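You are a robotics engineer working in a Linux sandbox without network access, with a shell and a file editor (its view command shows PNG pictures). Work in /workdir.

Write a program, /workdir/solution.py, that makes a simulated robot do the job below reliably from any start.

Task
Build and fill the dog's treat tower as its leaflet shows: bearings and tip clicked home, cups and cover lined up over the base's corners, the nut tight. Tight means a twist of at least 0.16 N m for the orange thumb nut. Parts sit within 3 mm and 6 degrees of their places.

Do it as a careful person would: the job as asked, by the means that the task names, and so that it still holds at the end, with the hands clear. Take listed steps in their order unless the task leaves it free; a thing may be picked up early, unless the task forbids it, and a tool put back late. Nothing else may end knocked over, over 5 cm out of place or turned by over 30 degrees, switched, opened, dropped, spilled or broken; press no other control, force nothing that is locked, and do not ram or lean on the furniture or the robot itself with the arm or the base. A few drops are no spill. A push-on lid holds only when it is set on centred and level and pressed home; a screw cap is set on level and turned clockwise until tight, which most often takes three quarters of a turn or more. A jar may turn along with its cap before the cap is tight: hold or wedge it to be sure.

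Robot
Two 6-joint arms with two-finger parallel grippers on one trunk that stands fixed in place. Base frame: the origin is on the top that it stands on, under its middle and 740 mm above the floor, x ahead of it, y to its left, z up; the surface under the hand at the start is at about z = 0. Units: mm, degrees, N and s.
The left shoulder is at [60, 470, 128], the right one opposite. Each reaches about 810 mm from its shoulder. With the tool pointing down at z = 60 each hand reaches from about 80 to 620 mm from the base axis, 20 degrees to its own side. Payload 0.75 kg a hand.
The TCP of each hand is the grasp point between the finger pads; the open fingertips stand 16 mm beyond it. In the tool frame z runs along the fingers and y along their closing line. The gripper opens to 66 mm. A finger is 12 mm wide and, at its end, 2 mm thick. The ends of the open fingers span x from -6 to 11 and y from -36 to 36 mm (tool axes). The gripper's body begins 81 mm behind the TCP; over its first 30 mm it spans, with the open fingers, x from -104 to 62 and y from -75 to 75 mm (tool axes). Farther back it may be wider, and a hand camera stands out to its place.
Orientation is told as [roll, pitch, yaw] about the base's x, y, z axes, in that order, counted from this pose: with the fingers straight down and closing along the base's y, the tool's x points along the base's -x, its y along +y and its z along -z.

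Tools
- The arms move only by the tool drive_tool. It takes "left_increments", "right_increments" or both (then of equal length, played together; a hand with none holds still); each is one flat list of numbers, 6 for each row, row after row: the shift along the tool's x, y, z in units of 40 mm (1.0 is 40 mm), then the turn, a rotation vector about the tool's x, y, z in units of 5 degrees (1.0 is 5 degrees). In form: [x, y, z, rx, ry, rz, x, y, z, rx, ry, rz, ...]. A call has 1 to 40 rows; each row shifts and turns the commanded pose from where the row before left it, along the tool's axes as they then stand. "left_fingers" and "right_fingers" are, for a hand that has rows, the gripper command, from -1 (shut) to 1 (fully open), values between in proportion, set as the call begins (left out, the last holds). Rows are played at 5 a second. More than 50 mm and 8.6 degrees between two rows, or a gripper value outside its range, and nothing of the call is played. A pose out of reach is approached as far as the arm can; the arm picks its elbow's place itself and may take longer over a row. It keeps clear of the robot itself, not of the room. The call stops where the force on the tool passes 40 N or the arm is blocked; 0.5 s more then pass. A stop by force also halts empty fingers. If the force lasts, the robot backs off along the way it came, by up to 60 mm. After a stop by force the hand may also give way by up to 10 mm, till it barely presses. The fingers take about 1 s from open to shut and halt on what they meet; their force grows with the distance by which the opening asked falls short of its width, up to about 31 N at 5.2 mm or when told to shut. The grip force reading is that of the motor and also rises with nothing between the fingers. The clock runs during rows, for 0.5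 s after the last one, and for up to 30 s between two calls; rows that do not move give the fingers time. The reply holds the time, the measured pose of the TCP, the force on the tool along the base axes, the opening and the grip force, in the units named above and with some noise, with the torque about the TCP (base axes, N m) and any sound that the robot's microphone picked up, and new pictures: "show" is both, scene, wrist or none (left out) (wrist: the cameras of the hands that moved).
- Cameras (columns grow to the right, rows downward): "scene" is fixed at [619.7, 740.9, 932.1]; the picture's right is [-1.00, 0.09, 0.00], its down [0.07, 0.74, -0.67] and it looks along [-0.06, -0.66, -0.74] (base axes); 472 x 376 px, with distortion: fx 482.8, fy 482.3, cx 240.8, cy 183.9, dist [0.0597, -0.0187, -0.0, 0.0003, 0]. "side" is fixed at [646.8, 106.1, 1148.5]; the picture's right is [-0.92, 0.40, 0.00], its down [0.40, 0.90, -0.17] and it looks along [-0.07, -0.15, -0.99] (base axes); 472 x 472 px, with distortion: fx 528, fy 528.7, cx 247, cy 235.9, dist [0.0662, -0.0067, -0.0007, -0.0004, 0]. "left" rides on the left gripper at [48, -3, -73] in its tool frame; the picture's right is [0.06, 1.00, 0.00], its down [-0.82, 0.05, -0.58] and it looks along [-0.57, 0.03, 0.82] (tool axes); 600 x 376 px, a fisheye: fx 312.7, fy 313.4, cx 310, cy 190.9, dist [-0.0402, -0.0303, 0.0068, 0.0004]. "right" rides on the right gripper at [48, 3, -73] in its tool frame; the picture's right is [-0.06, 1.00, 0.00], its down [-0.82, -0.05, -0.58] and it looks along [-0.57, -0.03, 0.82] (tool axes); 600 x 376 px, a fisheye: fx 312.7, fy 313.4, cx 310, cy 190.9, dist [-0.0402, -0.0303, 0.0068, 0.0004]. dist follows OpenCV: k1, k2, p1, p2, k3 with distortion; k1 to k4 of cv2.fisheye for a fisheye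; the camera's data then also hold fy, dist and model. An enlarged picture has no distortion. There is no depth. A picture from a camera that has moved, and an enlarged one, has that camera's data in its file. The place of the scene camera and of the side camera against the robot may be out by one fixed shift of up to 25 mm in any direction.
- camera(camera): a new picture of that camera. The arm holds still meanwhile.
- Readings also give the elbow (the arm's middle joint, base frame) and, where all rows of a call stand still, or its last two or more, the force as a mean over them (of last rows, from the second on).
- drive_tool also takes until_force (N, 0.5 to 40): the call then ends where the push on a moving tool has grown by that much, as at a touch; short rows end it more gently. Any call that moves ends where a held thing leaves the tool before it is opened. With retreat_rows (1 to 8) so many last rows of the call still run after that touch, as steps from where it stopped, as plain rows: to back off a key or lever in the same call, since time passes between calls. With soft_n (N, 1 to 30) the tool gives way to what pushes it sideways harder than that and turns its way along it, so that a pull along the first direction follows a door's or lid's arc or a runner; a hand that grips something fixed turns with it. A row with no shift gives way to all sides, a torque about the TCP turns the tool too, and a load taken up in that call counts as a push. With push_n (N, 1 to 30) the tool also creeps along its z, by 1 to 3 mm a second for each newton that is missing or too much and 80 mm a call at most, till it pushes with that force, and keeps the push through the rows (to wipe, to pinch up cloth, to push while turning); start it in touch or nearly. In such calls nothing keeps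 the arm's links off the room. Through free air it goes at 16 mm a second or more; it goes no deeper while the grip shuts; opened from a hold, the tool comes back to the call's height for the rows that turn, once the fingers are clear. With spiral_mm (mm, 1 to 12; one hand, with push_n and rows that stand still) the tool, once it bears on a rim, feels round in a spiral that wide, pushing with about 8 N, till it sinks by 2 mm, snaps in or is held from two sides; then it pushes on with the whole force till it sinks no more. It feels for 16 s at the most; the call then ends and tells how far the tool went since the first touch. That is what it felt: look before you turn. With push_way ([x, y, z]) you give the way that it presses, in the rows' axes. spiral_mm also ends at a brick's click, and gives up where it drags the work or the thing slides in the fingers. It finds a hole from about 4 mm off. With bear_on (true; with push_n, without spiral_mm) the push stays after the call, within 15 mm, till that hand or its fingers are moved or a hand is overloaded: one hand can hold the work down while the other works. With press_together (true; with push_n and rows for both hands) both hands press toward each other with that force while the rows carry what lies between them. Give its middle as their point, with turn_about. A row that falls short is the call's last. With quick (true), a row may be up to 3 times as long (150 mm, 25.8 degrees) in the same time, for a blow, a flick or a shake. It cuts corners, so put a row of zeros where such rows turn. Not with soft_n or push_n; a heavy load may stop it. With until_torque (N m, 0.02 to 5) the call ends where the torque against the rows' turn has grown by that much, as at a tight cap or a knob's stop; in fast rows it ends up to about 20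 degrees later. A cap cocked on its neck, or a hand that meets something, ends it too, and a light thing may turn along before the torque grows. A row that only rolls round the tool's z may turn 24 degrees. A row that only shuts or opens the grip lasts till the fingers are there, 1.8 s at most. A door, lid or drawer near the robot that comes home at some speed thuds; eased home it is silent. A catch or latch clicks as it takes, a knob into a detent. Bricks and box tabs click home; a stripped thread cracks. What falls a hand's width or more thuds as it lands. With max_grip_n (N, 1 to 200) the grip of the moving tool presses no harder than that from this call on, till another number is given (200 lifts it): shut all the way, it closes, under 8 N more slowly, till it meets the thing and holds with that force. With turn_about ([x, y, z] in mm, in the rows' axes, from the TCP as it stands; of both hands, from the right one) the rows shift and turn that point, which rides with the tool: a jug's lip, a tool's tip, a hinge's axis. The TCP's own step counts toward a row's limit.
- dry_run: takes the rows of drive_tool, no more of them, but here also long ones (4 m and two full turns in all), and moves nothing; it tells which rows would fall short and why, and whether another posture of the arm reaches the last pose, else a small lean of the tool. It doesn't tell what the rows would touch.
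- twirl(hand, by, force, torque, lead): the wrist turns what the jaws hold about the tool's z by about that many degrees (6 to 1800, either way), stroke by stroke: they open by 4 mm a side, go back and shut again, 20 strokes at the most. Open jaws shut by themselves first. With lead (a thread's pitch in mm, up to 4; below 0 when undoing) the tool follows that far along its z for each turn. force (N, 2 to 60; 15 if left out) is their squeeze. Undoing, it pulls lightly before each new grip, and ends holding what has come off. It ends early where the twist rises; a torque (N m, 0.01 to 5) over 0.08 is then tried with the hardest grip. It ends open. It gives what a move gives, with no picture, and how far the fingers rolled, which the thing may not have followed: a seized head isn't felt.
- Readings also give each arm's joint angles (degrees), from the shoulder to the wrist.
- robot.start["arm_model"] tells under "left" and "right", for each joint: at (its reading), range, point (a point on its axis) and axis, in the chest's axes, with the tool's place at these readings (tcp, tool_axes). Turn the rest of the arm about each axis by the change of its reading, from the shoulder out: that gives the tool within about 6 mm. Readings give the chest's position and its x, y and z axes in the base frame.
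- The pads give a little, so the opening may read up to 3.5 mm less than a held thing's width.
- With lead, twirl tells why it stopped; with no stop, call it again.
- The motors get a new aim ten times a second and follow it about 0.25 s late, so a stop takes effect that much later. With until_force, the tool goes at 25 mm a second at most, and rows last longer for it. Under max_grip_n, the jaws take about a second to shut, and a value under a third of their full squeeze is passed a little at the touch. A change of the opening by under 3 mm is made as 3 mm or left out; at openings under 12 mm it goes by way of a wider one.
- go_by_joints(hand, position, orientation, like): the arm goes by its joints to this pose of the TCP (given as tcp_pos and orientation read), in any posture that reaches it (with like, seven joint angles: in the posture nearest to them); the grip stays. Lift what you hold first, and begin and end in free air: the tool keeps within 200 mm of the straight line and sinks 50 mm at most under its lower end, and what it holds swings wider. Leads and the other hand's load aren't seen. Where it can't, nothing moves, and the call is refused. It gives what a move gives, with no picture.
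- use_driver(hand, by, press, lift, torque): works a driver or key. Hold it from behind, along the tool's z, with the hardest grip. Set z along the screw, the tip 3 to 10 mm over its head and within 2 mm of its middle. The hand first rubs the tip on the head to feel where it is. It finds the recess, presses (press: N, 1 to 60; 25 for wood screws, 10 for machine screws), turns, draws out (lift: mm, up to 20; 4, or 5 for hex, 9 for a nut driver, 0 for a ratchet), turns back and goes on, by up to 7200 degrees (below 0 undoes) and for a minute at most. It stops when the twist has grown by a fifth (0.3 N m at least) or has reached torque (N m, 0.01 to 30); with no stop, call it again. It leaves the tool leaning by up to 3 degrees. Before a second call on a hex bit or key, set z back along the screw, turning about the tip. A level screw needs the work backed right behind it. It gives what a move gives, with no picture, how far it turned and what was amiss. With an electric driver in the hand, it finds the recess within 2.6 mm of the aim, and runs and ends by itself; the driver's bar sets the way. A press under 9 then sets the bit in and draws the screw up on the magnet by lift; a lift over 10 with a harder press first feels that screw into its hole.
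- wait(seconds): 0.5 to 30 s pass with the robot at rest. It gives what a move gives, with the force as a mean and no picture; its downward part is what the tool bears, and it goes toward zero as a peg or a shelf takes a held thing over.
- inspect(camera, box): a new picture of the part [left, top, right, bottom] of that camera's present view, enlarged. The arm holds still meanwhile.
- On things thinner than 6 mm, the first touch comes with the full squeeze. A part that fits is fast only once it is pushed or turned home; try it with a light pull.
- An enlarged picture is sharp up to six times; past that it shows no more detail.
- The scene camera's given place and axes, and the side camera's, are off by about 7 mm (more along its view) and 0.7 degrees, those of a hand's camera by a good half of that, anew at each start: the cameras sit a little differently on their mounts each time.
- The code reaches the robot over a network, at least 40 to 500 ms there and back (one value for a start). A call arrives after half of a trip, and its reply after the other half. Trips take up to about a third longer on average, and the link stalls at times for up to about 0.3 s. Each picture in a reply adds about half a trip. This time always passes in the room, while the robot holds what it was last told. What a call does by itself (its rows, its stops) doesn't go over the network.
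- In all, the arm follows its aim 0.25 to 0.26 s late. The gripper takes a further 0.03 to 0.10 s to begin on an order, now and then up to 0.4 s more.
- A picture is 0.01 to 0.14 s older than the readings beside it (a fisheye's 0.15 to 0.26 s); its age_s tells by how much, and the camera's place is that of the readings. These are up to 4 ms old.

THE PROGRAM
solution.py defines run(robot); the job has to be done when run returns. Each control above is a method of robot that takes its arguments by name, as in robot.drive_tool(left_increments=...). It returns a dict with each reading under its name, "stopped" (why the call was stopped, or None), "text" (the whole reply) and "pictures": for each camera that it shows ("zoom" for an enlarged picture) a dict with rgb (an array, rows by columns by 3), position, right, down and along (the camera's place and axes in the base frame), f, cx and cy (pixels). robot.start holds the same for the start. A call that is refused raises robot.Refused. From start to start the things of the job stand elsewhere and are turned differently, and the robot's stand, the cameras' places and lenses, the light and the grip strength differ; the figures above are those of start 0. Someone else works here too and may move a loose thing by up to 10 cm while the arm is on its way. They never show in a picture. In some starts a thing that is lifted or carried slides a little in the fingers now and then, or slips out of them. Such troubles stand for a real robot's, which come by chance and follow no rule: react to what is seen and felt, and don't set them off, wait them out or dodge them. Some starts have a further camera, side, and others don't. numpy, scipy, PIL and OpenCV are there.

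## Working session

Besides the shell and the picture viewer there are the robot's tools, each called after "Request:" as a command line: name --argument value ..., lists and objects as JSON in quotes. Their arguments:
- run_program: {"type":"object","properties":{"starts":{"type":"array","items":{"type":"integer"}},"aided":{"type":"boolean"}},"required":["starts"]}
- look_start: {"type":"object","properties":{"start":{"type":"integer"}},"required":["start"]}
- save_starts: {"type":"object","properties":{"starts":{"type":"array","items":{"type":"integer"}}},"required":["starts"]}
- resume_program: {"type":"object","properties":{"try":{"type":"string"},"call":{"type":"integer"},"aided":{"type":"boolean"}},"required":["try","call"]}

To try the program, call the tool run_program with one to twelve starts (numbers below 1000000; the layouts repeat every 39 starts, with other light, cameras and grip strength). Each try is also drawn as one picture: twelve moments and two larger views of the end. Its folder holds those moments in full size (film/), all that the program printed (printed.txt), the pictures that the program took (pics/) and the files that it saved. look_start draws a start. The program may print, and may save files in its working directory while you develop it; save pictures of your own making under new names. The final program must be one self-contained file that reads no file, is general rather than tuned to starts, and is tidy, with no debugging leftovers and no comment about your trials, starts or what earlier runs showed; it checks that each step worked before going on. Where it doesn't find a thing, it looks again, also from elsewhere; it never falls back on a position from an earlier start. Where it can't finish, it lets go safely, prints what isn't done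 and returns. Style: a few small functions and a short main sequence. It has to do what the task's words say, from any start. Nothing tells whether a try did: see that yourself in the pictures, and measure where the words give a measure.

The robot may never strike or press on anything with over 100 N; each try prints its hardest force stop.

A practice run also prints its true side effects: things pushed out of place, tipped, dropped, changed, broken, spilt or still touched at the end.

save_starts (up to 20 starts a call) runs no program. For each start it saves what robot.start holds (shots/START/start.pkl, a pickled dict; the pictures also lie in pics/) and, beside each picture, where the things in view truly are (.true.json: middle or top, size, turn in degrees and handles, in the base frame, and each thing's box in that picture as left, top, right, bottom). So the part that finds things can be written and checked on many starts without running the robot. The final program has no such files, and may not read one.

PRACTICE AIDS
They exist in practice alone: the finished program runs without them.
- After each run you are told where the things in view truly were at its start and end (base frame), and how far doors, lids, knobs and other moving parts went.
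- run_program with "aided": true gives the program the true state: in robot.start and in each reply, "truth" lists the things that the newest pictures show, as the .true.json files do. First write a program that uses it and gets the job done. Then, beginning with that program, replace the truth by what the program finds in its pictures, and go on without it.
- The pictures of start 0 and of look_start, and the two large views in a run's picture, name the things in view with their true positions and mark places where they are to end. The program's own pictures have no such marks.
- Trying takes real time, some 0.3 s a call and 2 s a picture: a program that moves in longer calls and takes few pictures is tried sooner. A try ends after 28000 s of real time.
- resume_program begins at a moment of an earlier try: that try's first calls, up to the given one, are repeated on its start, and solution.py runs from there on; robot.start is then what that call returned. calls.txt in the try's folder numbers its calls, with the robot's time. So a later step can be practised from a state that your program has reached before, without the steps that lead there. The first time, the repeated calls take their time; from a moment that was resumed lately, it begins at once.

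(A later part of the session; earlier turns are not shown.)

View /tmp/a.png

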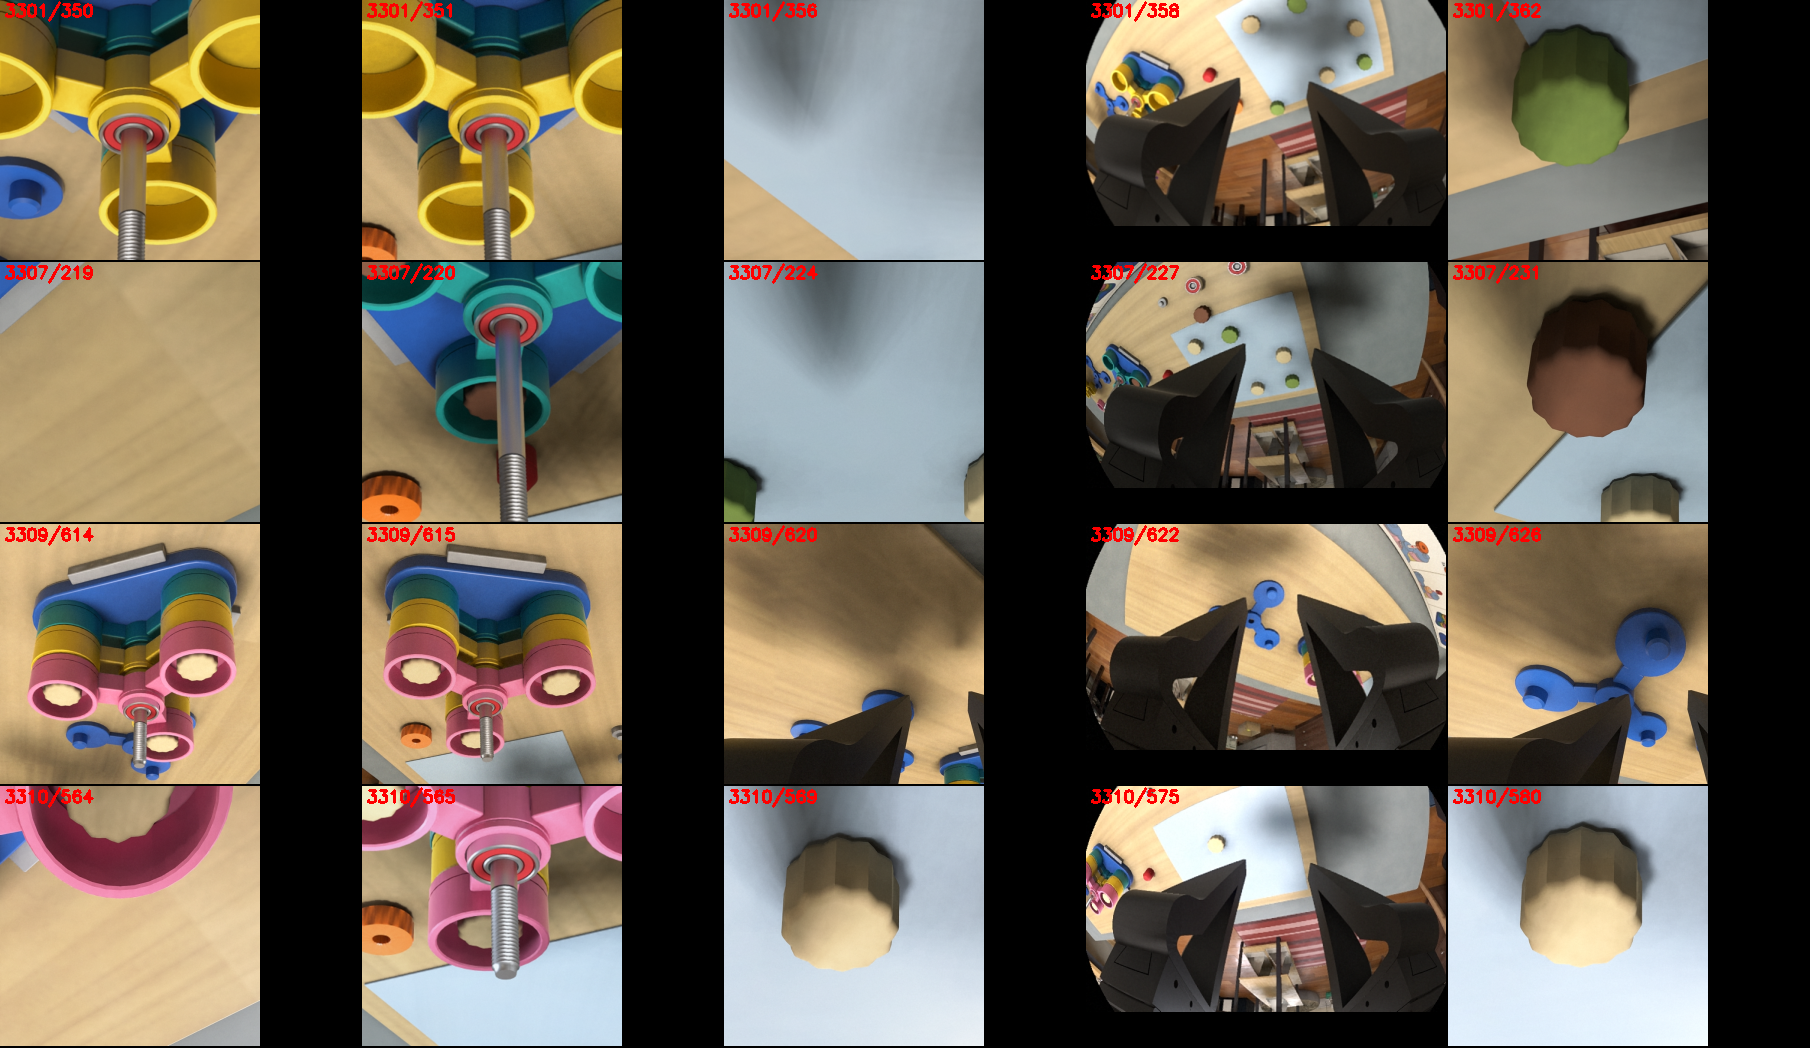

